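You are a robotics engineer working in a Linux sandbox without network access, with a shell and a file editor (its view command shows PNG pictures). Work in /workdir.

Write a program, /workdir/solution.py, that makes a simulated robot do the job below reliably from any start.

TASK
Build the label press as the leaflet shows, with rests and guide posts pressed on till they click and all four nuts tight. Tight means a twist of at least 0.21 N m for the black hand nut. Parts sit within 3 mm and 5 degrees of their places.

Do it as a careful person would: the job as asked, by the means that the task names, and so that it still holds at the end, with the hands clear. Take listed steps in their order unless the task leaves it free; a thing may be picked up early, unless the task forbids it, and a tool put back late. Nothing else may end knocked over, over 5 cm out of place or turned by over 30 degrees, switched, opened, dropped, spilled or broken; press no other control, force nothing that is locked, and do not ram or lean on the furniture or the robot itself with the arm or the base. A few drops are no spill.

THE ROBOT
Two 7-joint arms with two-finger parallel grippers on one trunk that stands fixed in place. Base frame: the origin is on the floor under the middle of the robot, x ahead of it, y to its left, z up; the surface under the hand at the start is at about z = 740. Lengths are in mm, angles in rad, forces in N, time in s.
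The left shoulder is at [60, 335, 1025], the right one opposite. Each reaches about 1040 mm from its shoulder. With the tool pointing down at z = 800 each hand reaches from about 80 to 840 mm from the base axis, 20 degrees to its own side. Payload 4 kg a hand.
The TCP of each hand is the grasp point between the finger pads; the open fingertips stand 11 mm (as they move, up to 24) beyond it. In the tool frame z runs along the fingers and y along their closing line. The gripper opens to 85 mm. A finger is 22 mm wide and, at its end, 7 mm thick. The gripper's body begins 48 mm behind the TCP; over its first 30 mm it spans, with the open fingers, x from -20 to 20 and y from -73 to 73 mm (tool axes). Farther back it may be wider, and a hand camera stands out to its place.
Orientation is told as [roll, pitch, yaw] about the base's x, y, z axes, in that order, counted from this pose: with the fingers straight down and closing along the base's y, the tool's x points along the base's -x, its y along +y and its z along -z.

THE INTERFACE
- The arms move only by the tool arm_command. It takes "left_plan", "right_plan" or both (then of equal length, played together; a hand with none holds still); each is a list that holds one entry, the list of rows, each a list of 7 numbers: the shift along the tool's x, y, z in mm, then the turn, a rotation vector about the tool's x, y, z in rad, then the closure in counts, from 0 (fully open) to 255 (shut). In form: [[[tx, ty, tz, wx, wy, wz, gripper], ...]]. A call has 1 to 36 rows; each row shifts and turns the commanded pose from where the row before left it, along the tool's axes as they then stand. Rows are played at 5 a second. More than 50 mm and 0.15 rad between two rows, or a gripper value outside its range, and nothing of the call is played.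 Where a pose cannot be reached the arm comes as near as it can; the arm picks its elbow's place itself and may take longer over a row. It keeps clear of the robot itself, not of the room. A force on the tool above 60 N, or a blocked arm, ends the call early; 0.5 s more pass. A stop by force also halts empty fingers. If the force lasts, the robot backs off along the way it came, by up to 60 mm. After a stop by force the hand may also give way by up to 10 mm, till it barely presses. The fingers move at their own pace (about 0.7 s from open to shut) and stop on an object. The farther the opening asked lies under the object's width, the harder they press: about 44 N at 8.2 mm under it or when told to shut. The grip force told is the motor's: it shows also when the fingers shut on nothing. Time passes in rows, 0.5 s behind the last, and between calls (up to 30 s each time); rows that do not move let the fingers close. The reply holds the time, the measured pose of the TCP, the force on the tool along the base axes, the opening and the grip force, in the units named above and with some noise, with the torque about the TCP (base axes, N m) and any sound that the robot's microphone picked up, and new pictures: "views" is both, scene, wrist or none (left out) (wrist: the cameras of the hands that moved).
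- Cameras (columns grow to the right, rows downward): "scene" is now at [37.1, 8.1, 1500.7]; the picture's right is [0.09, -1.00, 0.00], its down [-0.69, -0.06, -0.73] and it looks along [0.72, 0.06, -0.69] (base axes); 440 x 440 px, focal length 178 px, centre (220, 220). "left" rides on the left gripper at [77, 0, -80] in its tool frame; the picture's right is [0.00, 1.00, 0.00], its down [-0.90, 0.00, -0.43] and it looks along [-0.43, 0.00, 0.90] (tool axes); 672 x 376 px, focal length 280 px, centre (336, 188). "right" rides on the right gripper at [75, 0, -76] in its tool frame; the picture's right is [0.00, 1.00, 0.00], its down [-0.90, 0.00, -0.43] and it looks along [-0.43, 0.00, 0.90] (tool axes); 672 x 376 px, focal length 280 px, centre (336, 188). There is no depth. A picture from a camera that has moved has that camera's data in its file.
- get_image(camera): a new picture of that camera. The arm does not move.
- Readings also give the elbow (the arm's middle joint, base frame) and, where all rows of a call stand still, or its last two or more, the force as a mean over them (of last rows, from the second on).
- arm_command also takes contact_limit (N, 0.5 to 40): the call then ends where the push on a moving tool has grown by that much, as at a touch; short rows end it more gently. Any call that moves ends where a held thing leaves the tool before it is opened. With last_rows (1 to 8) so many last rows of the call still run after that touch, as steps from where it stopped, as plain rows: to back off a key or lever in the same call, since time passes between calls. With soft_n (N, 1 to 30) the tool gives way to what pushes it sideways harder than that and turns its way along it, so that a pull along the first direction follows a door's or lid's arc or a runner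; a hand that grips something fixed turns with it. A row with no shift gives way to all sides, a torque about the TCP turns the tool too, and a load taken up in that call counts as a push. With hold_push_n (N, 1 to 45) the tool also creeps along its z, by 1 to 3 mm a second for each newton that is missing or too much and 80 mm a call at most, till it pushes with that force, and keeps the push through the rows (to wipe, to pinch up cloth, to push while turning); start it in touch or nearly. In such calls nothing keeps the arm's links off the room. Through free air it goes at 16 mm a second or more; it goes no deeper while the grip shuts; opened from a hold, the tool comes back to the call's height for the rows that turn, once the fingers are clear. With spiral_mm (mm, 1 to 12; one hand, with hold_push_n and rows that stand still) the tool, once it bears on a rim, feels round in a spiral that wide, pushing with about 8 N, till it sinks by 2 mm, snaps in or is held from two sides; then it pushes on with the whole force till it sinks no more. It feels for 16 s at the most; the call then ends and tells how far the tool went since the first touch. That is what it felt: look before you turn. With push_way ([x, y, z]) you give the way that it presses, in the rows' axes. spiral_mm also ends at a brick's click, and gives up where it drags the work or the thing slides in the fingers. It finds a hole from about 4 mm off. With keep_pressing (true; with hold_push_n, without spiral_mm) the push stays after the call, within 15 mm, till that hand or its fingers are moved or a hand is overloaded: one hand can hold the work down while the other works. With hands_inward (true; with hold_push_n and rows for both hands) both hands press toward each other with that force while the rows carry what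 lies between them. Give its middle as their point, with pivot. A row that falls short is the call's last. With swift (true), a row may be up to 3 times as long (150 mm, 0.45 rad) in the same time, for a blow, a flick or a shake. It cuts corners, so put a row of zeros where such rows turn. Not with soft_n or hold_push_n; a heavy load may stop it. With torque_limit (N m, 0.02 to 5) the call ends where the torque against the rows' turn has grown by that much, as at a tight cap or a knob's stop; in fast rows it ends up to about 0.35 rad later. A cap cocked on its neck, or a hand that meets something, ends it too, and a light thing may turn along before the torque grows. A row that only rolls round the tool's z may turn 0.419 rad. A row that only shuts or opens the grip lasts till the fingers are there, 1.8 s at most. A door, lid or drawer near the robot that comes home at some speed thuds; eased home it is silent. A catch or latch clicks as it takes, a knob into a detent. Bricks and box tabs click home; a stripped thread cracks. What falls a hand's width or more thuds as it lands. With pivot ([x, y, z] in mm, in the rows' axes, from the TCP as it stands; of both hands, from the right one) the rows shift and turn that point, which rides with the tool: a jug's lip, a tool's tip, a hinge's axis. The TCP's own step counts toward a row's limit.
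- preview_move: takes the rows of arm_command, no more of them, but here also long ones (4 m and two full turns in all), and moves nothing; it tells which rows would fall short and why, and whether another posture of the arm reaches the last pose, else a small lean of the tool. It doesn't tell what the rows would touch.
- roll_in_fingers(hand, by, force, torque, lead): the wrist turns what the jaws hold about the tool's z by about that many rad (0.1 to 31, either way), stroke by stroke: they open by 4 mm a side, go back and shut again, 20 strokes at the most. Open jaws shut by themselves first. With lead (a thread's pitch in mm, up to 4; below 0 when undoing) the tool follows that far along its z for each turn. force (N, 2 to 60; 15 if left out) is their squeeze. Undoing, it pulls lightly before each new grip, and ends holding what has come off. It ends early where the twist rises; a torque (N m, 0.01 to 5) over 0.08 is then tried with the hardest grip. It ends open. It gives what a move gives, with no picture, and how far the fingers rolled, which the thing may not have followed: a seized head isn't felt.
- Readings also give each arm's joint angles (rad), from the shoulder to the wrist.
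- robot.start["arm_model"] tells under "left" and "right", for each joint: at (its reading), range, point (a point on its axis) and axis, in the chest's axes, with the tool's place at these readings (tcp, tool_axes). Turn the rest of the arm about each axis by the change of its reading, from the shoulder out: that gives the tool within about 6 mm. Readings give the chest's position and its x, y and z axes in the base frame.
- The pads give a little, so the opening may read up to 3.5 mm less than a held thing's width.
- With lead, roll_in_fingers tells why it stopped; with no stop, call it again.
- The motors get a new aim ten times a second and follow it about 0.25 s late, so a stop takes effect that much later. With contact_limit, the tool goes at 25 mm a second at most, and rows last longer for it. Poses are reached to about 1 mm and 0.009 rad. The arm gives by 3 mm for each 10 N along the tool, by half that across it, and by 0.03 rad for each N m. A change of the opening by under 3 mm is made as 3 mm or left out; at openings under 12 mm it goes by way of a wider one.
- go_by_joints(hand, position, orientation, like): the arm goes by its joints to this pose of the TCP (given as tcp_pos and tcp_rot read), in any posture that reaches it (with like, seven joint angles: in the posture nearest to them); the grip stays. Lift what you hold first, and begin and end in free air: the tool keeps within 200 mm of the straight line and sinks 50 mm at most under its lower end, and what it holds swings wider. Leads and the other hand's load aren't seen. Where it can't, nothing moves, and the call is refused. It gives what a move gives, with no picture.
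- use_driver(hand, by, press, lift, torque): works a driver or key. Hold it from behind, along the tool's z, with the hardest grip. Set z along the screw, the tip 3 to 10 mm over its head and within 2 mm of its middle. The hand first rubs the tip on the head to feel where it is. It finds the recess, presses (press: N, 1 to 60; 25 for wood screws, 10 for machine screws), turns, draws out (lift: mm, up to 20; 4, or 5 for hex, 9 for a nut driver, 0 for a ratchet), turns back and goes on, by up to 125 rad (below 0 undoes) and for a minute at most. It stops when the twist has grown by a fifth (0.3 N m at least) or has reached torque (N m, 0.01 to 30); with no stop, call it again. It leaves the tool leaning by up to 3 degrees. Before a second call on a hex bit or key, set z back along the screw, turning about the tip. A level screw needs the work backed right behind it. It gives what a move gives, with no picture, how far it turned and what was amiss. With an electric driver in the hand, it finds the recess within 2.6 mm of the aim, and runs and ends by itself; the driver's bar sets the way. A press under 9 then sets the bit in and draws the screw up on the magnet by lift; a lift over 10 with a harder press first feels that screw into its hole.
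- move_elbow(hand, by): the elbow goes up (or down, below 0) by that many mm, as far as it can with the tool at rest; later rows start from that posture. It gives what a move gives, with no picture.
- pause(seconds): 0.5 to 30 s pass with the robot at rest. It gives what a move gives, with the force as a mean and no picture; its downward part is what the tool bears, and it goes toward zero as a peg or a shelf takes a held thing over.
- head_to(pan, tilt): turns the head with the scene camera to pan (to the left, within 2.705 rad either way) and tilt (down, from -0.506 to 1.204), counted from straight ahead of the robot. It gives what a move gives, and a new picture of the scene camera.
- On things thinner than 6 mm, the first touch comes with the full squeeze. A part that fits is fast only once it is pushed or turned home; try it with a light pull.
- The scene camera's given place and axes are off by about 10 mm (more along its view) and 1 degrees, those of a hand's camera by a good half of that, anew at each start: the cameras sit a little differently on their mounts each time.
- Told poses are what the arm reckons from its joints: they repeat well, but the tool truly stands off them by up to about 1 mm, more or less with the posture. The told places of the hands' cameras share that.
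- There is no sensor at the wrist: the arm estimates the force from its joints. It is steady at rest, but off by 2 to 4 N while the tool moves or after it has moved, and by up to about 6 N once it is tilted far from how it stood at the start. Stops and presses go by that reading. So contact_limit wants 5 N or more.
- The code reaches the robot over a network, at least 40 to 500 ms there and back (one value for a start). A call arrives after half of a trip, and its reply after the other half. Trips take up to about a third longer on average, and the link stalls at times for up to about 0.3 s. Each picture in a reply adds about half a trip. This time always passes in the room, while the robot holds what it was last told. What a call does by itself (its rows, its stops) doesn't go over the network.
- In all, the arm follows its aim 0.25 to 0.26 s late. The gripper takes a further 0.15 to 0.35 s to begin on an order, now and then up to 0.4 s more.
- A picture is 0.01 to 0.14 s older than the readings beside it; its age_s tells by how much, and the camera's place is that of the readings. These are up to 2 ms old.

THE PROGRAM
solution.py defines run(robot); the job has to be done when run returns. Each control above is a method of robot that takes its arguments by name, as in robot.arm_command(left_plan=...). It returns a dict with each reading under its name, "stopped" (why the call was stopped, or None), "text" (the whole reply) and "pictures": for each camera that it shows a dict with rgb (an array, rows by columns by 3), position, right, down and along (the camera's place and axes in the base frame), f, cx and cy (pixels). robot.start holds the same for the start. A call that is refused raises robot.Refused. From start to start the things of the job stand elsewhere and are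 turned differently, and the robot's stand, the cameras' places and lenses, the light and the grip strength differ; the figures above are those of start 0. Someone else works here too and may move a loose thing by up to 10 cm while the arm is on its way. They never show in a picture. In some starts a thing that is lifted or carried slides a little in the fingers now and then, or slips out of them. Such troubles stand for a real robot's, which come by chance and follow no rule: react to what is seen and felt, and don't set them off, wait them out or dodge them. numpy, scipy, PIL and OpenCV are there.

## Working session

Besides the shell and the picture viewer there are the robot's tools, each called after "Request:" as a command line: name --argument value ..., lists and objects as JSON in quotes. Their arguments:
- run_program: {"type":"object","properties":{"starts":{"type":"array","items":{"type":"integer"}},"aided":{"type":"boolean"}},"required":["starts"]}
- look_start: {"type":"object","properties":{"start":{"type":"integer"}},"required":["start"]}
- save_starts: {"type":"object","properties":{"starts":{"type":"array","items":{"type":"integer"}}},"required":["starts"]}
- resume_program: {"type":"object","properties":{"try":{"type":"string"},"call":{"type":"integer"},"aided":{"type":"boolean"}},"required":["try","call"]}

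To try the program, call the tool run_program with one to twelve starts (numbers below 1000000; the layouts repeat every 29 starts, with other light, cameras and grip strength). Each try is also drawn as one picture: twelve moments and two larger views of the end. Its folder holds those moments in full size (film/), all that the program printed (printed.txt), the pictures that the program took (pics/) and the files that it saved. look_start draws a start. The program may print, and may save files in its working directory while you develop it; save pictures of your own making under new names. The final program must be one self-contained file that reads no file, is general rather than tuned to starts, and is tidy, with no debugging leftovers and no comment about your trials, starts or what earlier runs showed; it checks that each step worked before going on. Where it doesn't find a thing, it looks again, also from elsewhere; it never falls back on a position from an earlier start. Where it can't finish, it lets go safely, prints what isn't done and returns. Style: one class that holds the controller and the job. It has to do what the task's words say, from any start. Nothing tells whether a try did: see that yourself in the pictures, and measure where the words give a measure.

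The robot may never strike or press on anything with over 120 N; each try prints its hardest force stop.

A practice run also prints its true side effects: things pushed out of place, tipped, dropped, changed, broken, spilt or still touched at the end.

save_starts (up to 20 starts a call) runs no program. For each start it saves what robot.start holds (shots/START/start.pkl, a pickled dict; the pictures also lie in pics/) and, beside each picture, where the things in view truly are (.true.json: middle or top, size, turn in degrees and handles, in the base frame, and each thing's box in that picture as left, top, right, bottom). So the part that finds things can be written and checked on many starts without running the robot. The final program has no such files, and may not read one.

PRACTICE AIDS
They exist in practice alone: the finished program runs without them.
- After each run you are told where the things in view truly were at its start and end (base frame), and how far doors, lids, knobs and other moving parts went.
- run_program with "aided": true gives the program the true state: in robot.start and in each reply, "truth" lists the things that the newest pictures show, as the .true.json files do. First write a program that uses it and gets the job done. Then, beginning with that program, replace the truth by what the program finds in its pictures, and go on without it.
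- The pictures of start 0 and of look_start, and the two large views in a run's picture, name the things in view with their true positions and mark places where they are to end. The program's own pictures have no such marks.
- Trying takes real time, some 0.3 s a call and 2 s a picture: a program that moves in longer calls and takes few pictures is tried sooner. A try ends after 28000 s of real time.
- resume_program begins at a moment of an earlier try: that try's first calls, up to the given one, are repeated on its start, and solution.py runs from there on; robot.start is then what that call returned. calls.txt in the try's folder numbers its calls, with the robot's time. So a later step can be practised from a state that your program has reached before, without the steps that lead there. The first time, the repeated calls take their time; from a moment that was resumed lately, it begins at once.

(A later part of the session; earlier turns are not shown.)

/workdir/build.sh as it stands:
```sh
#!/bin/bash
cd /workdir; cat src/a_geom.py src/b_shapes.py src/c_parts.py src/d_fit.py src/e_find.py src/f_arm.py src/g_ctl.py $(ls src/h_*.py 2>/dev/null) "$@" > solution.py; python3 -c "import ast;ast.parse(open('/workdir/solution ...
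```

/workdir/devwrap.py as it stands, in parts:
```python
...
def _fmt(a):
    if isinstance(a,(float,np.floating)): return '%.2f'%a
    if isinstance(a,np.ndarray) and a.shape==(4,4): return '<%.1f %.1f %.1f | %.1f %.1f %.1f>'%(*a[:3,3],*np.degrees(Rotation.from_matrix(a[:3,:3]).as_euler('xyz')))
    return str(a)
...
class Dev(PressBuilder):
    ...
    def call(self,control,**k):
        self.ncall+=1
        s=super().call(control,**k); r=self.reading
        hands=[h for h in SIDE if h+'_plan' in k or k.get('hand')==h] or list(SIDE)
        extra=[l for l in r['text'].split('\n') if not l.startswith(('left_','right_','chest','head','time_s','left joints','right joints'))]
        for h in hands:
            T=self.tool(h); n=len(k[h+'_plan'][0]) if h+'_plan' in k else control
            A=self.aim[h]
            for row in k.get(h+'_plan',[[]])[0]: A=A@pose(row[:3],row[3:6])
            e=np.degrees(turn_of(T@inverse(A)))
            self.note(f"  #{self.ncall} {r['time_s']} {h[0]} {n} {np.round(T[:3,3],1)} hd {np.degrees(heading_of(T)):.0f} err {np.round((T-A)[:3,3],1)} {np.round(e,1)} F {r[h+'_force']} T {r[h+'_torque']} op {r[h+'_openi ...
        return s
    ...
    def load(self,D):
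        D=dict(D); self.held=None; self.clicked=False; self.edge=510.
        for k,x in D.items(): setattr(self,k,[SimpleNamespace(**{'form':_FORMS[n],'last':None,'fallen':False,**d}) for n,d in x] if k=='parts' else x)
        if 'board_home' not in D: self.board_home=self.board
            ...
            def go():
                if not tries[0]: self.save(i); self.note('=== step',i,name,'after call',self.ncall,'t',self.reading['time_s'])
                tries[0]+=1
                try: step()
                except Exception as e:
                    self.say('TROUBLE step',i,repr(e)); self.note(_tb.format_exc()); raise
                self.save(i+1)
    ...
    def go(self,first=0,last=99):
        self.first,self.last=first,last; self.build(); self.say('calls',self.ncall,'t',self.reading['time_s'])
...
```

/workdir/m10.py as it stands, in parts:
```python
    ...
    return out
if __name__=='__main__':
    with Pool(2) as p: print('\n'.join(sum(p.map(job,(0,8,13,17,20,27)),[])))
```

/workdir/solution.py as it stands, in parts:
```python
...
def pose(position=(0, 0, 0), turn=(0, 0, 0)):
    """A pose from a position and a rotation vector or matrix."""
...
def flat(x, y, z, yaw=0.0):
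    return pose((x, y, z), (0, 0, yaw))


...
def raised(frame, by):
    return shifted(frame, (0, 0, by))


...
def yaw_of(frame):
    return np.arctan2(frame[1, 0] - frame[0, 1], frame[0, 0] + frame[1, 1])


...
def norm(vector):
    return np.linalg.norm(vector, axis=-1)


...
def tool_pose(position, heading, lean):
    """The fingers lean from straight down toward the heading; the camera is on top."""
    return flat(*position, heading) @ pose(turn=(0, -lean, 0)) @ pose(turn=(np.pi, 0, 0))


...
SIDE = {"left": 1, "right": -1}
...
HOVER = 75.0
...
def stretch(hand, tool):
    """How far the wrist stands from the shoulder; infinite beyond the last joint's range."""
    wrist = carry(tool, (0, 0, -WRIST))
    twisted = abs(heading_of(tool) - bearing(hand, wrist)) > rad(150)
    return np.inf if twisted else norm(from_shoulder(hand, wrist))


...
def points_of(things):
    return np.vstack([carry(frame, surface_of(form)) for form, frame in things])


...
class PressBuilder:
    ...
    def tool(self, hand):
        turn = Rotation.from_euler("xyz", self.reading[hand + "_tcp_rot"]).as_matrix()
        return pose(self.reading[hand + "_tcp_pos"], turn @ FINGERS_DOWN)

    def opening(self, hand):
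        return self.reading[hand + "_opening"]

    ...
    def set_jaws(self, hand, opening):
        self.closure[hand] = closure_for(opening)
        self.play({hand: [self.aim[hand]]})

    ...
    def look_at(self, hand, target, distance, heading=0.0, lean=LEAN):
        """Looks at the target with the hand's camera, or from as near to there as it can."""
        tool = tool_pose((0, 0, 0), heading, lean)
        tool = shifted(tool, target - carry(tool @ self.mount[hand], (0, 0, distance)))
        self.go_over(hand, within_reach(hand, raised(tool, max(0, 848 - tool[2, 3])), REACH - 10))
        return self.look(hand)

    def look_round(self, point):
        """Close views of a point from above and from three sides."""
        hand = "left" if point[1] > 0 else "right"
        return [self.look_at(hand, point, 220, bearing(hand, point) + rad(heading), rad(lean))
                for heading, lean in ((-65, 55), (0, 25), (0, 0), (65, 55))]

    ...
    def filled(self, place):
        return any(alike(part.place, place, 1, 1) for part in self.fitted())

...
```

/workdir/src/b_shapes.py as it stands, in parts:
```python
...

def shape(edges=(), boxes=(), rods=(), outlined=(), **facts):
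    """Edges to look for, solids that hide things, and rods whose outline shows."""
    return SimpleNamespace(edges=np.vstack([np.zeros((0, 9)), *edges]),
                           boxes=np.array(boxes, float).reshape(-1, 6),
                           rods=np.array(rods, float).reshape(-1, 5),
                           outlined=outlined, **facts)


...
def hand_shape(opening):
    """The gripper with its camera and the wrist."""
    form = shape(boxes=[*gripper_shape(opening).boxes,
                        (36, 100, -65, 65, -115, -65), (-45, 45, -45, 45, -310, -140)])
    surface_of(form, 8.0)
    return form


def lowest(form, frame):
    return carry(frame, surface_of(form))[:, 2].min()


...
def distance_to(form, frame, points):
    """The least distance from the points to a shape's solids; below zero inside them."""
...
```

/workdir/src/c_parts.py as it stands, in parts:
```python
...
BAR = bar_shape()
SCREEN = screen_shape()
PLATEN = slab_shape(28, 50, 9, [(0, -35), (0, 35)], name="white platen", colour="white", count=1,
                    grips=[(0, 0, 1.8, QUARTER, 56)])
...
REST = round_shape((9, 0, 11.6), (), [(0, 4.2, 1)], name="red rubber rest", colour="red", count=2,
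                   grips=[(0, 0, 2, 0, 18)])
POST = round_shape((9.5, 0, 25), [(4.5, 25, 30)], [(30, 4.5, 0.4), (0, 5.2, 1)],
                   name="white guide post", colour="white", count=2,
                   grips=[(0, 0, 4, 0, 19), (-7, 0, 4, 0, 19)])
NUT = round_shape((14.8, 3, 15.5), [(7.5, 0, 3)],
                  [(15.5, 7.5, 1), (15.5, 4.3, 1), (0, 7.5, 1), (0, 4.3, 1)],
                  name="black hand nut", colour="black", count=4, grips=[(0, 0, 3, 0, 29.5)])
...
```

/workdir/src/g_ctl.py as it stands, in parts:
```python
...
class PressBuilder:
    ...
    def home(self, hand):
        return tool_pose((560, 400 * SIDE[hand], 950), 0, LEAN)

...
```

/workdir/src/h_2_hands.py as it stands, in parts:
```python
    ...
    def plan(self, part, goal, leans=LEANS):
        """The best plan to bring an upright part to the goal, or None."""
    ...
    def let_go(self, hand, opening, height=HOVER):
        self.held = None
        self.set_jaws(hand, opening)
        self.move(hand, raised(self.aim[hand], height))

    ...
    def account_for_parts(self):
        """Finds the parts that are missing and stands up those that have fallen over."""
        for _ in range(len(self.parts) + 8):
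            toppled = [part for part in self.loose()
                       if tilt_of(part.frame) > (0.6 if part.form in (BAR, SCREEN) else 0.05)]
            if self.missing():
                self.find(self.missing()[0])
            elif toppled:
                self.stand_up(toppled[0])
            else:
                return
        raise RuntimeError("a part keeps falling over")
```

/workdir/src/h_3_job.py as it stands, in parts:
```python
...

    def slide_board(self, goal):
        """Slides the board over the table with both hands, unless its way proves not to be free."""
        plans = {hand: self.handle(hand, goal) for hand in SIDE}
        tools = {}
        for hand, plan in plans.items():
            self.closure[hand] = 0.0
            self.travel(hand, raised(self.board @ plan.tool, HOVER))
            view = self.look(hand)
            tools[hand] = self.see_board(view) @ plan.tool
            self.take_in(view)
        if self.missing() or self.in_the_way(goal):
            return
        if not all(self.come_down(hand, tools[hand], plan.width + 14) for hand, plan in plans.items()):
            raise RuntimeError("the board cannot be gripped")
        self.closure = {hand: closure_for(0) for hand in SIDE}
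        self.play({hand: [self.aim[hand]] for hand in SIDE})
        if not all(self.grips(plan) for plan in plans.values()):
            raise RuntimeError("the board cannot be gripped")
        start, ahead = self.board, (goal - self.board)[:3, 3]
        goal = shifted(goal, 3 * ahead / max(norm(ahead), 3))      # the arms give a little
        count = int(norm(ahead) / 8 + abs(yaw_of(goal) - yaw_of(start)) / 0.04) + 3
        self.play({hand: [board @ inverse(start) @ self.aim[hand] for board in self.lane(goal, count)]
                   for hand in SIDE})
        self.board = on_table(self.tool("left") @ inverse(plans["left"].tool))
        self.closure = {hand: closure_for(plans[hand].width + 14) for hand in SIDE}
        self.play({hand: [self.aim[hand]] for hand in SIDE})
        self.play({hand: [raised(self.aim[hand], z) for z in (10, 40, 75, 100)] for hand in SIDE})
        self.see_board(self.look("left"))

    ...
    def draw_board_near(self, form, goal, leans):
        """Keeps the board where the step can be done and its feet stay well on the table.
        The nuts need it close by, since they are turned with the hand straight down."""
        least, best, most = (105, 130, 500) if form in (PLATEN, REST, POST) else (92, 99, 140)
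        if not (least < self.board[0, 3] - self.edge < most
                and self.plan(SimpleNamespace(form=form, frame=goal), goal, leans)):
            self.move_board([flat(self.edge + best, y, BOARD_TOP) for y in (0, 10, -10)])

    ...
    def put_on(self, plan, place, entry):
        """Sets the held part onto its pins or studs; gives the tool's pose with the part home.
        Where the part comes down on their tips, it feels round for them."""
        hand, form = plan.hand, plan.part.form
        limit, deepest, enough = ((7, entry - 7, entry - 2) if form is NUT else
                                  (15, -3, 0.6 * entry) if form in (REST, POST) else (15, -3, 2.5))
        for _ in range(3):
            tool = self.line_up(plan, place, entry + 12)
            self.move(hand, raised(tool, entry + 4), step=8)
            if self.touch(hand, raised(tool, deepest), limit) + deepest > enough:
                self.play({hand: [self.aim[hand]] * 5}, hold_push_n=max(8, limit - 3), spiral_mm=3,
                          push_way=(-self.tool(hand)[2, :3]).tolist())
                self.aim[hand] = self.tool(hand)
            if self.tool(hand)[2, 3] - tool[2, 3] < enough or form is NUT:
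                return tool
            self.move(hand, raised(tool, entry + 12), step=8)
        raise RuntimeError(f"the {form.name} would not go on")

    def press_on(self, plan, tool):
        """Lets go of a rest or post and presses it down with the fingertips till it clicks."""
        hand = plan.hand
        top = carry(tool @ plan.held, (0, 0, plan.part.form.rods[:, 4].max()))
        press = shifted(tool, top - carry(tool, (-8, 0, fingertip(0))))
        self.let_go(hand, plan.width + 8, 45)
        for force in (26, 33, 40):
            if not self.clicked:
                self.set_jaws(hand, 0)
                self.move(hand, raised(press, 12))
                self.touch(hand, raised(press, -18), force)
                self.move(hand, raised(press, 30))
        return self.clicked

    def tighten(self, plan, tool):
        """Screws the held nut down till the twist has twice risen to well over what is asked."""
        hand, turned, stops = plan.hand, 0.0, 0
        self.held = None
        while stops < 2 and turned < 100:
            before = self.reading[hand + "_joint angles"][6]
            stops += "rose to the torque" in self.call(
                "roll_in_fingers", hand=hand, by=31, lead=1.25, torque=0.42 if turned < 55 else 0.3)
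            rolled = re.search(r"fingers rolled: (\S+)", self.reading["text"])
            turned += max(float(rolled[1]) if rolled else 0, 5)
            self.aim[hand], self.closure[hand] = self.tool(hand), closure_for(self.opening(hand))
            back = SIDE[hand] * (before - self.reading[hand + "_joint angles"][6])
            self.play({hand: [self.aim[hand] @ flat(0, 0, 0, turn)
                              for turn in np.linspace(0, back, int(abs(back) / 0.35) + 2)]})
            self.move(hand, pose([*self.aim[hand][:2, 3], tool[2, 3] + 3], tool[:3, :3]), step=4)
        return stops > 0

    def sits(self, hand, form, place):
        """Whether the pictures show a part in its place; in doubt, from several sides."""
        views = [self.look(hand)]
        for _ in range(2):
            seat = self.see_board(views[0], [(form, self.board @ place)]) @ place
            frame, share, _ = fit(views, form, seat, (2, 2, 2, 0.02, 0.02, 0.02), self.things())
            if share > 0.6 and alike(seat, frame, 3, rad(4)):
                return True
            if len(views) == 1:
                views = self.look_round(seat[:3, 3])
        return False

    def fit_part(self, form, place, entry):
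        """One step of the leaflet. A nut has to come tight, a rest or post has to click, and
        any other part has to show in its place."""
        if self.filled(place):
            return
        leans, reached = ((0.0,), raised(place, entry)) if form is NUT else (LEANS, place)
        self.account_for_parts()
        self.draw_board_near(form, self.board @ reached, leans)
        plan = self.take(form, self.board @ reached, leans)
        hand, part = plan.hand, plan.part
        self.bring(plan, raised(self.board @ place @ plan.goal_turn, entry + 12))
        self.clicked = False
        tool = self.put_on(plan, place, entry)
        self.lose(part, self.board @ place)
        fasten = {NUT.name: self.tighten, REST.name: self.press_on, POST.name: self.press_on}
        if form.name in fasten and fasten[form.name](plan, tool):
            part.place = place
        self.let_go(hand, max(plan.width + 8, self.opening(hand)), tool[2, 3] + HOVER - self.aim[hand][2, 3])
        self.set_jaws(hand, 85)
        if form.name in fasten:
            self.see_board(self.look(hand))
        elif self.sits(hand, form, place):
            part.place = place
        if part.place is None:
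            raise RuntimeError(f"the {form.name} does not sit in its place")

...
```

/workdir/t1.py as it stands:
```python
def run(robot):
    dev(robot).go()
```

```bash
cd /workdir && python3 - <<'EOF'
def sub(path, old, new):
    s=open(path).read()
    assert s.count(old)==1,(path,old,s.count(old))
    open(path,'w').write(s.replace(old,new))
sub('src/b_shapes.py','def shape(edges=(), boxes=(), rods=(), outlined=(), **facts):','def shape(edges=(), boxes=(), rods=(), outlined=(), clicks=False, **facts):')
sub('src/b_shapes.py','outlined=outlined, **facts)','outlined=outlined, clicks=clicks, **facts)')
sub('src/c_parts.py','grips=[(0, 0, 2, 0, 18)])','clicks=True, grips=[(0, 0, 2, 0, 18)])')
sub('src/c_parts.py','grips=[(0, 0, 4, 0, 19), (-7','clicks=True, grips=[(0, 0, 4, 0, 19), (-7')
sub('src/h_2_hands.py','(0.6 if part.form in (BAR, SCREEN) else 0.05)','(0.6 if part.form.period > np.pi else 0.05)')
sub('src/h_3_job.py','if form in (PLATEN, REST, POST) else','if form.clicks or form is PLATEN else')
sub('src/h_3_job.py','0.6 * entry) if form in (REST, POST) else','0.6 * entry) if form.clicks else')
sub('src/h_3_job.py','''        fasten = {NUT.name: self.tighten, REST.name: self.press_on, POST.name: self.press_on}
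        if form.name in fasten and fasten[form.name](plan, tool):
            part.place = place
        self.let_go(hand, max(plan.width + 8, self.opening(hand)), tool[2, 3] + HOVER - self.aim[hand][2, 3])
        self.set_jaws(hand, 85)
        if form.name in fasten:
''','''        fasten = self.tighten if form is NUT else self.press_on if form.clicks else None
        if fasten and fasten(plan, tool):
            part.place = place
        self.let_go(hand, max(plan.width + 8, self.opening(hand)), (tool - self.aim[hand])[2, 3] + HOVER)
        self.set_jaws(hand, 85)
        if fasten:
''')
EOF
./build.sh devwrap.py t1.py
cat > fake.py <<'EOF'
# offline stand-in: perfect arms and perfect sight; checks the flow, the row limits and collisions along the ways
import sys,os,pickle,time,warnings; warnings.simplefilter('ignore')
import numpy as np
from types import SimpleNamespace as NS
def make(start,slips=(),topple=None,verbose=False):
    G={}; exec(compile(open('/workdir/solution.py').read(),'solution.py','exec'),G); g=NS(**G)
    D=pickle.load(open(f'/workdir/runs/016_start{start}/state_2.pkl','rb'))
    class Refused(Exception): pass
    class R:
        def __init__(s):
            s.Refused=Refused; s.T={h:g.tool_pose((560,400*d,950),0,g.LEAN) for h,d in g.SIDE.items()}; s.op={h:85. for h in g.SIDE}; s.t=0; s.n=0; s.worst={}
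            s.start=s.read(); s.start['pictures']={h:dict(position=[0,0,0],right=[1,0,0],down=[0,1,0],along=[0,0,1]) for h in g.SIDE}
        def read(s,stopped=None,text=''):
            r=dict(stopped=stopped,text=text,time_s=round(s.t,1))
            for h,T in s.T.items():
                r.update({h+'_tcp_pos':T[:3,3].tolist(),h+'_tcp_rot':g.Rotation.from_matrix(T[:3,:3]@g.FINGERS_DOWN).as_euler('xyz').tolist(),h+'_opening':s.op[h],h+'_joint angles':[0]*7,h+'_force':0,h+'_torque':0,h+'_gripper_force':0})
            return r
        def go_by_joints(s,hand,position,orientation,like):
            s.T[hand]=g.pose(position,g.Rotation.from_euler('xyz',orientation).as_matrix()@g.FINGERS_DOWN); return s.read()
        def roll_in_fingers(s,hand,**k): s.op[hand]=44.; return s.read('rose to the torque','fingers rolled: 20')
        def arm_command(s,**k):
            b=s.b; text=''; s.n+=1
            plans={h:k[h+'_plan'][0] for h in g.SIDE if h+'_plan' in k}
            assert len({len(p) for p in plans.values()})==1
            for h,rows in plans.items():
                assert 1<=len(rows)<=36
                fn=[f.function for f in __import__('inspect').stack(0)[1:9]]
                if rows[0][6]==255 and s.op[h]!=0:
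                    if 'grasp' in fn: s.op[h]=s.plan.width
                    elif 'slide_board' in fn: s.op[h]=19. if b.filled(g.pose((-70,105.5,0))) else 10.
                    elif not b.held: s.op[h]=0
                elif rows[0][6]<255: s.op[h]=float(np.interp(rows[0][6],(0,50,100,150,200,255),(85,68.3,52.4,35.2,18.4,0)))
                things=b.things(but=b.held and b.held.part) if b.board is not None else []
                pts=g.points_of(things) if things else None
                for i,r in enumerate(rows):
                    assert np.linalg.norm(r[:3])<=50 and (np.linalg.norm(r[3:6])<=0.15 or (np.linalg.norm(r[3:5])<1e-6 and np.linalg.norm(r[:3])<1e-6 and abs(r[5])<0.419)),(fn,i,r)
                    s.T[h]=s.T[h]@g.pose(r[:3],r[3:6]); s.t+=0.2
                    if g.stretch(h,s.T[h])>725: print('  far',fn[2:6],g.stretch(h,s.T[h]),s.T[h][:3,3].round())
                    if pts is not None and not {'slide_board','press_on'}&set(fn) and 'touch' not in fn:
                        near=pts[g.norm(pts-s.T[h][:3,3])<200]
                        d=g.distance_to(g.hand_shape(round(s.op[h])),s.T[h],near[::2]) if len(near) else 99
                        if b.held and 'bring' in fn and len(near) and i>1: d=min(d,g.distance_to(b.held.part.form,s.T[h]@b.held.held,near))
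                        if d<0.5 and not ({'let_go','set_jaws'}&set(fn) and i<3): print('  close',round(d,1),fn[2:7],i,len(rows),s.T[h][:3,3].round())
                    if b.held and 'bring' in fn and i==len(rows)//2:
                        s.carries=getattr(s,'carries',0)+1
                        if s.carries in slips:
                            F=s.T[h]@b.held.held; F=g.flat(*F[:3,3],g.yaw_of(F))@g.pose(turn=topple or (0,0,0)); f=b.held.part.form
                            onb=g.distance_to(g.BOARD,b.board,np.array([[*F[:2,3],750]]))<15
                            b.held.part.true=g.raised(F,(g.BOARD_TOP if onb else g.TABLE)-g.lowest(f,F)); s.op[h]=0
                            return s.read('the held thing left the tool')
                if 'press_on' in fn and 'touch' in fn: text='heard: snap'
            return s.read(None,text)
    r=R()
    class B(g.Dev):
        def note(s,*a):
            if verbose and not str(a[0]).startswith((' ','Trace')): print(*[g._fmt(x) for x in a])
        def save(s,i): pass
        def look(s,hand): return NS(tool=s.tool(hand),n=0)
        def take_in(s,*a): pass
        def see_board(s,*a): return s.board
        def see_held(s,view,plan): return view.tool@plan.held
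        def sits(s,hand,form,place): return True
        def grasp(s,plan): r.plan=plan; return super().grasp(plan)
        def put_down(s,plan,spot): plan.part.true=spot; super().put_down(plan,spot)
        def find(s,part):
            s.look_at('left' if part.last[1]>0 else 'right',part.last,290); s.look_round(part.last); part.frame=part.true; part.fallen=False
    b=B(r); r.b=b; b.load(D); b.aim=dict(r.T)
    for p in b.parts:
        if p.frame is None: p.frame=g.flat(600,0,g.TABLE) if p.form is g.STRIP else g.flat(755,-458,g.TABLE)
    return g,b,r
if __name__=='__main__':
    os.chdir('/tmp'); a=sys.argv
    g,b,r=make(int(a[1]),eval(a[2]) if len(a)>2 else (),eval(a[3]) if len(a)>3 else None,len(a)>4)
    t=time.time(); b.go(1,99); print('cpu',round(time.time()-t), 'carries',r.carries)
EOF
python3 fake.py 5 '()' None v 2>&1 | cut -c1-200 | head -90
```

```text
=== step 1 fit a white platen after call 35 t 0
pick white platen <589.9 214.2 740.0 | -0.0 -0.0 3.9> right cost 15.62 w 56 72 hd 94 lean 35
picked True
put_on left -3.00
=== step 2 fit a red rubber rest after call 45 t 15.20
pick red rubber rest <619.7 312.4 740.0 | -0.0 0.0 0.0> left cost 0.89 w 18 34 hd 0 lean 25
picked True
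put_on left -3.00
=== step 3 fit a red rubber rest after call 62 t 38.80
pick red rubber rest <675.6 433.9 740.0 | 0.0 0.0 0.0> left cost 1.18 w 18 34 hd 15 lean 25
picked True
put_on left -3.00
=== step 4 fit a white guide post after call 78 t 62.60
pick white guide post <586.0 -122.5 740.0 | -0.0 0.0 0.0> left cost 0.95 w 19 35 hd -45 lean 25
picked True
put_on left -3.00
=== step 5 fit a white guide post after call 94 t 84.80
pick white guide post <548.3 105.6 740.0 | -0.0 0.0 0.0> left cost 0.99 w 19 35 hd -30 lean 25
picked True
put_on left -3.00
=== step 6 fit a blue bearing block after call 110 t 106.20
pick brass strip <600.0 0.0 740.0 | 0.0 0.0 0.0> right cost 10.04 w 19 35 hd 90 lean 35
picked True
put_down brass strip <610.0 275.0 740.0 | 0.0 0.0 0.0> right w 19 tool <610.0 265.7 768.5 | 180.0 -35.0 90.0>
slide <790.5 24.8 765.5 | 0.0 0.0 -3.3> -> <609.0 0.0 765.5 | 0.0 0.0 0.0>
slid <606.0 -0.4 765.5 | 0.0 0.0 0.0>
pick blue bearing block <763.8 -246.4 739.9 | 0.0 0.0 21.1> right cost 4.13 w 22 38 hd 21 lean 25
picked True
put_on left -3.00
=== step 7 fit a blue bearing block after call 146 t 190.40
pick blue bearing block <735.2 -188.1 739.9 | 0.0 -0.0 170.3> right cost 3.58 w 22 38 hd -10 lean 25
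picked True
put_on left -3.00
=== step 8 fit a hinge bar after call 156 t 208.60
pick hinge bar <897.8 -270.5 739.9 | -0.0 0.0 -14.2> right cost 3.78 w 8 24 hd -14 lean 25
picked True
put_on left -3.00
=== step 9 fit a yellow bearing top after call 166 t 223.40
pick yellow bearing top <786.7 -322.2 740.0 | 0.0 -0.0 4.9> right cost 13.63 w 22 38 hd 5 lean 25
picked True
put_on left -3.00
=== step 10 fit a yellow bearing top after call 176 t 241.40
pick yellow bearing top <735.5 -422.4 740.0 | -0.0 0.0 26.2> right cost 10.86 w 66 82 hd -64 lean 25
picked True
put_on left -3.00
=== step 11 fit a black hand nut after call 186 t 260.80
pick black hand nut <629.3 -181.1 740.0 | -0.0 -0.0 0.0> right cost 4.75 w 29.50 45.50 hd 15 lean 0
picked True
put_on left 4.50
=== step 12 fit a black hand nut after call 202 t 275.60
pick black hand nut <714.1 -316.5 740.0 | 0.0 0.0 0.0> right cost 5.53 w 29.50 45.50 hd 0 lean 35
picked True
put_down black hand nut <560.0 400.0 740.0 | 0.0 0.0 60.0> right w 29.50 tool <555.6 392.3 769.2 | 180.0 -35.0 60.0>
pick black hand nut <560.0 400.0 740.0 | 0.0 0.0 60.0> left cost 5.31 w 29.50 45.50 hd -0 lean 0
picked True
put_on left 4.50
=== step 13 fit a printing screen after call 233 t 328.60
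pick printing screen <764.9 292.0 739.8 | -0.0 0.0 -7.0> left cost 3.04 w 20 36 hd -7 lean 25
picked True
put_on left -3.00
=== step 14 fit a brass strip after call 243 t 345.40
pick brass strip <610.0 275.0 740.0 | 0.0 0.0 0.0> right cost 10.26 w 19 35 hd 90 lean 35
picked True
put_on left -3.00
=== step 15 fit a black hand nut after call 254 t 365.20
pick black hand nut <623.7 -358.5 740.0 | 0.0 -0.0 -0.0> right cost 2.51 w 29.50 45.50 hd -0 lean 0
picked True
put_on left 4.50
=== step 16 fit a black hand nut after call 270 t 381.80
pick black hand nut <580.7 -301.9 740.0 | 0.0 -0.0 0.0> right cost 1.69 w 29.50 45.50 hd 0 lean 25
picked True
put_down black hand nut <685.0 200.0 740.0 | 0.0 0.0 45.0> right w 29.50 tool <682.0 197.0 769.6 | 180.0 -25.0 45.0>
pick black hand nut <685.0 200.0 740.0 | 0.0 0.0 45.0> left cost 2.60 w 29.50 45.50 hd -15 lean 0
picked True
put_on left 4.50
=== step 17 slide the press back after call 300 t 433.40
slide <606.0 -0.4 765.5 | 0.0 0.0 0.0> -> <790.5 24.8 765.5 | 0.0 0.0 -3.3>
slid <793.5 25.2 765.5 | 0.0 0.0 -3.3>
The press is built.
clear_hands
calls 316 t 468.40
calls 316 t 468.40
cpu 30 carries 20
```

```bash
cd /workdir && sed -i 's/return tool_pose((560, 400 \* SIDE\[hand\], 950), 0, LEAN)/return tool_pose((490, 530 * SIDE[hand], 980), 0, LEAN)/' src/g_ctl.py && ./build.sh devwrap.py t1.py && (for s in 1 2 3 4 6 7; do echo "== $s"; python3 fake.py $s 2>&1 | cut -c1-200 | head -12; done > /tmp/f1.txt & for s in 9 10 11 12 14; do echo "== $s"; python3 fake.py $s 2>&1 | cut -c1-200 | head -12; done > /tmp/f2.txt; wait; cat /tmp/f1.txt /tmp/f2.txt | grep -v '^calls')
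```

```text
== 1
The press is built.
cpu 30 carries 19
== 2
The press is built.
cpu 30 carries 19
== 3
  close -0.0 ['play', 'bring', 'fit_part', 'go', 'attempt'] 0 28 [ 754. -457.  772.]
The press is built.
cpu 31 carries 21
== 4
The press is built.
cpu 29 carries 19
== 6
The press is built.
cpu 30 carries 19
== 7
The press is built.
cpu 29 carries 20
== 9
The press is built.
cpu 30 carries 20
== 10
The press is built.
cpu 30 carries 19
== 11
The press is built.
cpu 30 carries 19
== 12
The press is built.
cpu 29 carries 19
== 14
The press is built.
cpu 30 carries 19
```

```bash
cd /workdir && (python3 fake.py 5 '(2,6,11,15,22,30,37)' '(np.pi,0,0)' v 2>&1 | grep -v '^picked\|^put_on' | cut -c1-170 > /tmp/f1.txt & python3 fake.py 9 '(2,5,9,14,19,25,30)' '(np.pi/2,0,0)' v 2>&1 | grep -v '^picked\|^put_on' | cut -c1-170 > /tmp/f2.txt; wait; grep -v '^pick \|^=== \|^clear_h' /tmp/f1.txt | head -50;  grep -v '^pick \|^=== \|^clear_h' /tmp/f2.txt | head -40)
```

```text
TROUBLE step 2 RuntimeError('the red rubber rest slipped out of the fingers')
TROUBLE step 2 RuntimeError('the red rubber rest slipped out of the fingers')
stand_up red rubber rest <667.2 179.5 751.6 | 180.0 0.0 -10.9>
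put_down red rubber rest <585.0 325.0 749.0 | -90.0 70.9 90.0> left w 17.92 tool <595.9 325.0 769.3 | 180.0 25.0 -0.0>
stand_up red rubber rest <585.0 325.0 749.0 | -90.0 70.9 90.0>
put_down red rubber rest <585.0 325.0 740.0 | -0.0 0.0 160.9> left w 17.92 tool <598.5 325.0 769.3 | 180.0 25.0 0.0>
TROUBLE step 3 RuntimeError('the red rubber rest slipped out of the fingers')
TROUBLE step 3 RuntimeError('the red rubber rest slipped out of the fingers')
stand_up red rubber rest <685.1 178.5 777.1 | 180.0 0.0 -26.6>
put_down red rubber rest <585.0 325.0 748.9 | 90.0 63.4 -90.0> left w 17.99 tool <595.9 325.0 769.3 | 180.0 25.0 0.0>
stand_up red rubber rest <585.0 325.0 748.9 | 90.0 63.4 -90.0>
put_down red rubber rest <585.0 325.0 740.0 | -0.0 0.0 -153.4> left w 17.99 tool <598.6 325.0 769.3 | 180.0 25.0 0.0>
TROUBLE step 5 RuntimeError('the white guide post slipped out of the fingers')
TROUBLE step 5 RuntimeError('the white guide post slipped out of the fingers')
stand_up white guide post <653.5 -9.6 795.5 | 180.0 0.0 -2.1>
put_down white guide post <585.0 325.0 749.5 | -90.0 62.1 90.0> left w 18.92 tool <578.4 325.0 769.2 | -180.0 25.0 0.0>
stand_up white guide post <585.0 325.0 749.5 | -90.0 62.1 90.0>
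put_down white guide post <585.0 325.0 740.0 | -0.0 0.0 152.1> left w 18.92 tool <598.0 325.0 773.1 | 180.0 25.0 0.0>
put_down brass strip <610.0 275.0 740.0 | 0.0 0.0 0.0> right w 19 tool <610.0 265.7 768.5 | 180.0 -35.0 90.0>
TROUBLE step 6 RuntimeError('the brass strip slipped out of the fingers')
TROUBLE step 6 RuntimeError('the brass strip slipped out of the fingers')
stand_up brass strip <605.0 138.6 749.3 | 180.0 0.0 -0.0>
put_down brass strip <585.0 325.0 814.8 | 90.0 0.0 90.0> left w 19.00 tool <565.1 325.0 823.2 | 180.0 -65.0 0.0>
stand_up brass strip <585.0 325.0 814.8 | 90.0 0.0 90.0>
put_down brass strip <585.0 325.0 740.0 | 0.0 0.0 10.0> left w 19.00 tool <581.9 342.8 762.5 | 180.0 -65.0 -80.0>
slide <790.5 24.8 765.5 | 0.0 0.0 -3.3> -> <609.0 0.0 765.5 | 0.0 0.0 0.0>
slid <606.0 -0.4 765.5 | 0.0 0.0 0.0>
TROUBLE step 10 RuntimeError('the yellow bearing top slipped out of the fingers')
TROUBLE step 10 RuntimeError('the yellow bearing top slipped out of the fingers')
stand_up yellow bearing top <711.2 -244.9 754.0 | 180.0 0.0 114.1>
put_down yellow bearing top <585.0 -425.0 751.0 | -90.0 0.0 170.0> right w 66.00 tool <585.9 -419.6 762.7 | -180.0 25.0 80.0>
stand_up yellow bearing top <585.0 -425.0 751.0 | -90.0 0.0 170.0>
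put_down yellow bearing top <585.0 -450.0 740.0 | -0.0 0.0 10.0> right w 66.00 tool <586.5 -458.3 762.7 | -180.0 25.0 -80.0>
put_down black hand nut <610.0 200.0 740.0 | 0.0 0.0 45.0> right w 29.50 tool <607.0 197.0 769.6 | 180.0 -25.0 45.0>
TROUBLE step 14 RuntimeError('the brass strip slipped out of the fingers')
TROUBLE step 14 RuntimeError('the brass strip slipped out of the fingers')
stand_up brass strip <638.3 130.2 774.8 | 180.0 0.0 4.0>
TROUBLE step 14 RuntimeError('a brass strip lies where it cannot be gripped')
TROUBLE step 14 RuntimeError('a brass strip lies where it cannot be gripped')
stand_up brass strip <638.3 130.2 774.8 | 180.0 0.0 4.0>
TROUBLE step 14 RuntimeError('a brass strip lies where it cannot be gripped')
TROUBLE step 14 RuntimeError('a brass strip lies where it cannot be gripped')
stand_up brass strip <638.3 130.2 774.8 | 180.0 0.0 4.0>
TROUBLE step 14 RuntimeError('a brass strip lies where it cannot be gripped')
TROUBLE step 14 RuntimeError('a brass strip lies where it cannot be gripped')
stand_up brass strip <638.3 130.2 774.8 | 180.0 0.0 4.0>
TROUBLE step 14 RuntimeError('a brass strip lies where it cannot be gripped')
TROUBLE step 14 RuntimeError('a brass strip lies where it cannot be gripped')
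stand_up brass strip <638.3 130.2 774.8 | 180.0 0.0 4.0>
TROUBLE step 14 RuntimeError('a brass strip lies where it cannot be gripped')
TROUBLE step 2 RuntimeError('the red rubber rest slipped out of the fingers')
TROUBLE step 2 RuntimeError('the red rubber rest slipped out of the fingers')
stand_up red rubber rest <637.1 163.3 748.9 | 90.0 -0.0 -8.0>
put_down red rubber rest <585.0 325.0 740.0 | 0.0 0.0 90.0> left w 18.00 tool <564.6 325.0 762.5 | 180.0 -65.0 0.0>
TROUBLE step 3 RuntimeError('the red rubber rest slipped out of the fingers')
TROUBLE step 3 RuntimeError('the red rubber rest slipped out of the fingers')
stand_up red rubber rest <708.5 -230.7 748.9 | 90.0 0.0 17.1>
put_down red rubber rest <560.0 -400.0 748.9 | 90.0 0.0 0.0> right w 11.60 tool <560.0 -405.8 769.0 | 180.0 0.0 0.0>
stand_up red rubber rest <560.0 -400.0 748.9 | 90.0 0.0 0.0>
put_down red rubber rest <585.0 -425.0 740.0 | 0.0 0.0 90.0> right w 18.00 tool <564.6 -425.0 762.5 | 180.0 -65.0 -0.0>
TROUBLE step 4 RuntimeError('the white guide post slipped out of the fingers')
TROUBLE step 4 RuntimeError('the white guide post slipped out of the fingers')
stand_up white guide post <696.1 -3.1 775.0 | 90.0 0.0 9.9>
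put_down white guide post <585.0 325.0 749.5 | 90.0 0.0 0.0> left w 30.00 tool <574.0 310.0 768.1 | 180.0 -35.0 -0.0>
stand_up white guide post <585.0 325.0 749.5 | 90.0 0.0 0.0>
put_down white guide post <585.0 325.0 740.0 | 0.0 0.0 90.0> left w 18.91 tool <565.2 325.0 763.4 | 180.0 -65.0 0.0>
put_down brass strip <610.0 275.0 740.0 | 0.0 0.0 0.0> right w 19 tool <610.0 265.7 768.5 | 180.0 -35.0 90.0>
TROUBLE step 6 RuntimeError('the brass strip slipped out of the fingers')
TROUBLE step 6 RuntimeError('the brass strip slipped out of the fingers')
stand_up brass strip <604.3 116.9 814.8 | 90.0 0.0 0.0>
  close -1.3 ['play', 'move', 'travel', 'go_over', 'stand_up'] 13 27 [571.  74. 888.]
  close -3.3 ['play', 'move', 'travel', 'go_over', 'stand_up'] 14 27 [574.  76. 890.]
  close -2.9 ['play', 'move', 'travel', 'go_over', 'stand_up'] 15 27 [577.  78. 892.]
  close -2.9 ['play', 'move', 'travel', 'go_over', 'stand_up'] 16 27 [580.  80. 893.]
  close -2.6 ['play', 'move', 'travel', 'go_over', 'stand_up'] 17 27 [583.  81. 895.]
  close -0.4 ['play', 'move', 'travel', 'go_over', 'stand_up'] 18 27 [586.  83. 897.]
put_down brass strip <585.0 325.0 740.0 | 0.0 0.0 10.0> left w 19.00 tool <581.9 342.8 762.5 | -180.0 -65.0 -80.0>
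slide <772.5 10.1 765.5 | 0.0 0.0 -12.7> -> <609.0 0.0 765.5 | 0.0 0.0 0.0>
slid <606.0 -0.2 765.5 | 0.0 0.0 0.0>
TROUBLE step 9 RuntimeError('the yellow bearing top slipped out of the fingers')
TROUBLE step 9 RuntimeError('the yellow bearing top slipped out of the fingers')
stand_up yellow bearing top <722.5 -68.8 776.5 | 90.0 0.0 0.2>
put_down yellow bearing top <585.0 -425.0 751.0 | 90.0 0.0 0.0> right w 14.00 tool <580.8 -432.0 770.6 | 180.0 -12.0 -0.0>
stand_up yellow bearing top <585.0 -425.0 751.0 | 90.0 0.0 0.0>
put_down yellow bearing top <585.0 -425.0 740.0 | 0.0 0.0 -170.0> right w 66.00 tool <586.5 -433.3 762.7 | 180.0 25.0 -80.0>
put_down black hand nut <685.0 200.0 740.0 | 0.0 0.0 30.0> left w 29.50 tool <680.9 201.1 769.6 | 180.0 -25.0 -15.0>
TROUBLE step 12 RuntimeError('the black hand nut slipped out of the fingers')
TROUBLE step 12 RuntimeError('the black hand nut slipped out of the fingers')
stand_up black hand nut <630.6 21.6 780.3 | 90.0 0.0 15.9>
put_down black hand nut <585.0 -350.0 754.8 | 90.0 0.0 0.0> right w 15.50 tool <585.0 -357.8 774.8 | 180.0 0.0 0.0>
```

Request:
run_program --starts '[1,3,7,9]'

```text
start 1: the program ran to its end; ended at 1604 s after 397 calls; force stops 1, the hardest at 60 N; side effects: none; picture: runs/018_start1/film.png
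truly, at the start (base frame, mm): press board middle [766.0, 15.0, 776.0], turned -79.0 degrees; white platen middle [635.0, 258.0, 745.0], turned -80.0 degrees; hinge bar middle [864.0, -340.0, 759.0], turned -78.0 degrees; printing screen middle [797.0, 315.0, 750.0], turned -82.0 degrees; brass strip middle [574.0, 20.0, 745.0], turned -85.0 degrees; blue bearing block middle [719.0, -213.0, 750.0], turned -81.0 degrees; yellow bearing top middle [752.0, -328.0, 747.0], turned -84.0 degrees; blue bearing block middle [722.0, -272.0, 750.0], turned -83.0 degrees; yellow bearing top middle [726.0, -409.0, 747.0], turned -109.0 degrees; red rubber rest middle [655.0, 341.0, 746.0], turned -89.0 degrees; red rubber rest middle [568.0, 356.0, 746.0], turned -110.0 degrees; white guide post middle [569.0, 123.0, 755.0], turned -96.0 degrees; white guide post middle [549.0, -84.0, 755.0], turned -78.0 degrees; black hand nut middle [588.0, -212.0, 748.0], turned -76.0 degrees; black hand nut middle [648.0, -278.0, 748.0], turned -105.0 degrees; black hand nut middle [625.0, -332.0, 748.0], turned -121.0 degrees
truly, at the end (base frame, mm): press board middle [765.0, 15.0, 776.0], turned -78.0 degrees; hinge bar middle [836.0, 29.0, 799.0], turned -78.0 degrees; printing screen middle [755.0, 13.0, 788.0], turned -78.0 degrees; brass strip middle [832.0, 28.0, 801.0], turned -78.0 degrees; blue bearing block middle [826.0, 142.0, 776.0], turned -78.0 degrees; yellow bearing top middle [826.0, 142.0, 793.0], turned -78.0 degrees; blue bearing block middle [872.0, -77.0, 776.0], turned -79.0 degrees; yellow bearing top middle [872.0, -77.0, 793.0], turned -78.0 degrees; white guide post middle [718.0, -103.0, 781.0], turned -112.0 degrees; white guide post middle [675.0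, 104.0, 781.0], turned -54.0 degrees; black hand nut middle [846.0, 146.0, 808.0], turned -65.0 degrees; black hand nut middle [843.0, -25.0, 814.0], turned -95.0 degrees; black hand nut middle [892.0, -74.0, 808.0], turned -139.0 degrees; black hand nut middle [820.0, 82.0, 814.0], turned -85.0 degrees
TROUBLE step 6 RuntimeError('the left arm met something on its way')
The press is built.
calls 397 t 1603.90

start 3: the program ran to its end; ended at 1734 s after 403 calls; force stops 0; side effects: none; picture: runs/018_start3/film.png
truly, at the start (base frame, mm): press board middle [741.0, 32.0, 776.0], turned -86.0 degrees; white platen middle [568.0, 248.0, 745.0], turned -98.0 degrees; hinge bar middle [895.0, -302.0, 759.0], turned -73.0 degrees; printing screen middle [784.0, 323.0, 750.0], turned -101.0 degrees; brass strip middle [552.0, -21.0, 745.0], turned -92.0 degrees; blue bearing block middle [756.0, -205.0, 750.0], turned -115.0 degrees; yellow bearing top middle [718.0, -328.0, 747.0], turned -95.0 degrees; blue bearing block middle [751.0, -276.0, 750.0], turned -102.0 degrees; red rubber rest middle [633.0, 361.0, 746.0], turned -65.0 degrees; red rubber rest middle [542.0, 372.0, 746.0], turned -77.0 degrees; white guide post middle [554.0, 112.0, 755.0], turned -72.0 degrees; white guide post middle [544.0, -163.0, 755.0], turned -61.0 degrees; black hand nut middle [665.0, -156.0, 748.0], turned -92.0 degrees; black hand nut middle [648.0, -245.0, 748.0], turned -106.0 degrees; black hand nut middle [559.0, -248.0, 748.0], turned -97.0 degrees
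truly, at the end (base frame, mm): press board middle [738.0, 31.0, 776.0], turned -87.0 degrees; hinge bar middle [810.0, 36.0, 799.0], turned -87.0 degrees; printing screen middle [727.0, 31.0, 788.0], turned -87.0 degrees; brass strip middle [806.0, 35.0, 801.0], turned -87.0 degrees; blue bearing block middle [830.0, -76.0, 776.0], turned -87.0 degrees; yellow bearing top middle [817.0, 148.0, 793.0], turned -86.0 degrees; blue bearing block middle [817.0, 148.0, 776.0], turned -87.0 degrees; yellow bearing top middle [830.0, -75.0, 793.0], turned -87.0 degrees; white guide post middle [663.0, 132.0, 781.0], turned -86.0 degrees; white guide post middle [674.0, -78.0, 781.0], turned -43.0 degrees; black hand nut middle [851.0, -75.0, 808.0], turned -136.0 degrees; black hand nut middle [838.0, 149.0, 808.0], turned -99.0 degrees; black hand nut middle [808.0, -19.0, 814.0], turned -108.0 degrees; black hand nut middle [802.0, 91.0, 814.0], turned -108.0 degrees
The press is built.
calls 403 t 1733.40

start 7: the program ran to its end; ended at 486 s after 231 calls; force stops 0; side effects: none; picture: runs/018_start7/film.png
truly, at the start (base frame, mm): press board middle [747.0, 36.0, 776.0], turned -89.0 degrees; white platen middle [624.0, 258.0, 745.0], turned -96.0 degrees; hinge bar middle [841.0, -273.0, 759.0], turned -99.0 degrees; printing screen middle [783.0, 322.0, 750.0], turned -89.0 degrees; brass strip middle [552.0, 27.0, 745.0], turned -84.0 degrees; blue bearing block middle [752.0, -201.0, 750.0], turned -74.0 degrees; yellow bearing top middle [732.0, -336.0, 747.0], turned -84.0 degrees; blue bearing block middle [733.0, -261.0, 750.0], turned -74.0 degrees; yellow bearing top middle [730.0, -429.0, 747.0], turned -82.0 degrees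; red rubber rest middle [556.0, 333.0, 746.0], turned -115.0 degrees; red rubber rest middle [618.0, 404.0, 746.0], turned -67.0 degrees; white guide post middle [575.0, 174.0, 755.0], turned -80.0 degrees; white guide post middle [664.0, -156.0, 755.0], turned -73.0 degrees; black hand nut middle [599.0, -222.0, 748.0], turned -60.0 degrees; black hand nut middle [655.0, -224.0, 748.0], turned -78.0 degrees; black hand nut middle [573.0, -312.0, 748.0], turned -106.0 degrees
truly, at the end (base frame, mm): press board middle [607.0, 1.0, 776.0], turned -90.0 degrees; white platen middle [577.0, 0.0, 771.0], turned -90.0 degrees; hinge bar middle [669.0, -1.0, 801.0], turned -88.0 degrees; printing screen middle [783.0, 322.0, 750.0], turned -89.0 degrees; brass strip middle [561.0, 275.0, 745.0], turned -90.0 degrees; blue bearing block middle [691.0, 114.0, 776.0], turned -90.0 degrees; yellow bearing top middle [732.0, -336.0, 747.0], turned -84.0 degrees; blue bearing block middle [692.0, -111.0, 776.0], turned -88.0 degrees; yellow bearing top middle [730.0, -429.0, 747.0], turned -82.0 degrees; red rubber rest middle [512.0, 60.0, 772.0], turned -145.0 degrees; red rubber rest middle [513.0, -60.0, 772.0], turned -98.0 degrees; white guide post middle [537.0, 106.0, 781.0], turned -82.0 degrees; white guide post middle [538.0, -105.0, 781.0], turned -74.0 degrees; black hand nut middle [599.0, -222.0, 748.0], turned -60.0 degrees; black hand nut middle [655.0, -224.0, 748.0], turned -78.0 degrees; black hand nut middle [573.0, -312.0, 748.0], turned -106.0 degrees
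TROUBLE step 8 RuntimeError('the hinge bar does not sit in its place')
TROUBLE step 8 RuntimeError('a hinge bar lies where it cannot be gripped')
TROUBLE step 8 RuntimeError('a hinge bar lies where it cannot be gripped')
TROUBLE step 8 RuntimeError('a hinge bar lies where it cannot be gripped')
TROUBLE step 8 RuntimeError('a hinge bar lies where it cannot be gripped')
TROUBLE step 8 RuntimeError('a hinge bar lies where it cannot be gripped')
Stopped: a hinge bar lies where it cannot be gripped. Not done: fit a hinge bar, fit a yellow bearing top, fit a yellow bearing top, fit a black hand nut, fit a black hand nut, fit a printing screen, fit a brass strip, fit a black hand nut, fit a black hand nut, slide the press back.
calls 231 t 485.80

start 9: the program ran to its end; ended at 1884 s after 434 calls; force stops 1, the hardest at 61 N; side effects: none; picture: runs/018_start9/film.png
truly, at the start (base frame, mm): press board middle [773.0, 11.0, 776.0], turned -103.0 degrees; white platen middle [626.0, 268.0, 745.0], turned -108.0 degrees; hinge bar middle [860.0, -326.0, 759.0], turned -97.0 degrees; printing screen middle [798.0, 332.0, 750.0], turned -98.0 degrees; brass strip middle [547.0, -21.0, 745.0], turned -91.0 degrees; blue bearing block middle [752.0, -185.0, 750.0], turned -83.0 degrees; yellow bearing top middle [762.0, -294.0, 747.0], turned -89.0 degrees; blue bearing block middle [765.0, -231.0, 750.0], turned -84.0 degrees; yellow bearing top middle [716.0, -367.0, 747.0], turned -50.0 degrees; red rubber rest middle [622.0, 358.0, 746.0], turned -79.0 degrees; red rubber rest middle [541.0, 290.0, 746.0], turned -96.0 degrees; white guide post middle [574.0, 82.0, 755.0], turned -100.0 degrees; white guide post middle [654.0, -177.0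, 755.0], turned -107.0 degrees; black hand nut middle [568.0, -179.0, 748.0], turned -91.0 degrees; black hand nut middle [607.0, -278.0, 748.0], turned -90.0 degrees; black hand nut middle [598.0, -338.0, 748.0], turned -120.0 degrees
truly, at the end (base frame, mm): press board middle [769.0, 11.0, 776.0], turned -103.0 degrees; hinge bar middle [840.0, -4.0, 799.0], turned -103.0 degrees; printing screen middle [758.0, 14.0, 788.0], turned -103.0 degrees; brass strip middle [835.0, -4.0, 801.0], turned -103.0 degrees; blue bearing block middle [827.0, -117.0, 776.0], turned -103.0 degrees; yellow bearing top middle [877.0, 101.0, 793.0], turned -103.0 degrees; blue bearing block middle [877.0, 101.0, 776.0], turned -103.0 degrees; yellow bearing top middle [827.0, -117.0, 793.0], turned 77.0 degrees; white guide post middle [677.0, -76.0, 781.0], turned -96.0 degrees; white guide post middle [725.0, 129.0, 781.0], turned -89.0 degrees; black hand nut middle [898.0, 96.0, 808.0], turned -94.0 degrees; black hand nut middle [822.0, -57.0, 814.0], turned -104.0 degrees; black hand nut middle [847.0, 50.0, 814.0], turned -97.0 degrees
TROUBLE step 6 RuntimeError('the left arm met something on its way')
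TROUBLE step 8 RuntimeError('the hinge bar slipped out of the fingers')
The press is built.
calls 434 t 1884.00
```

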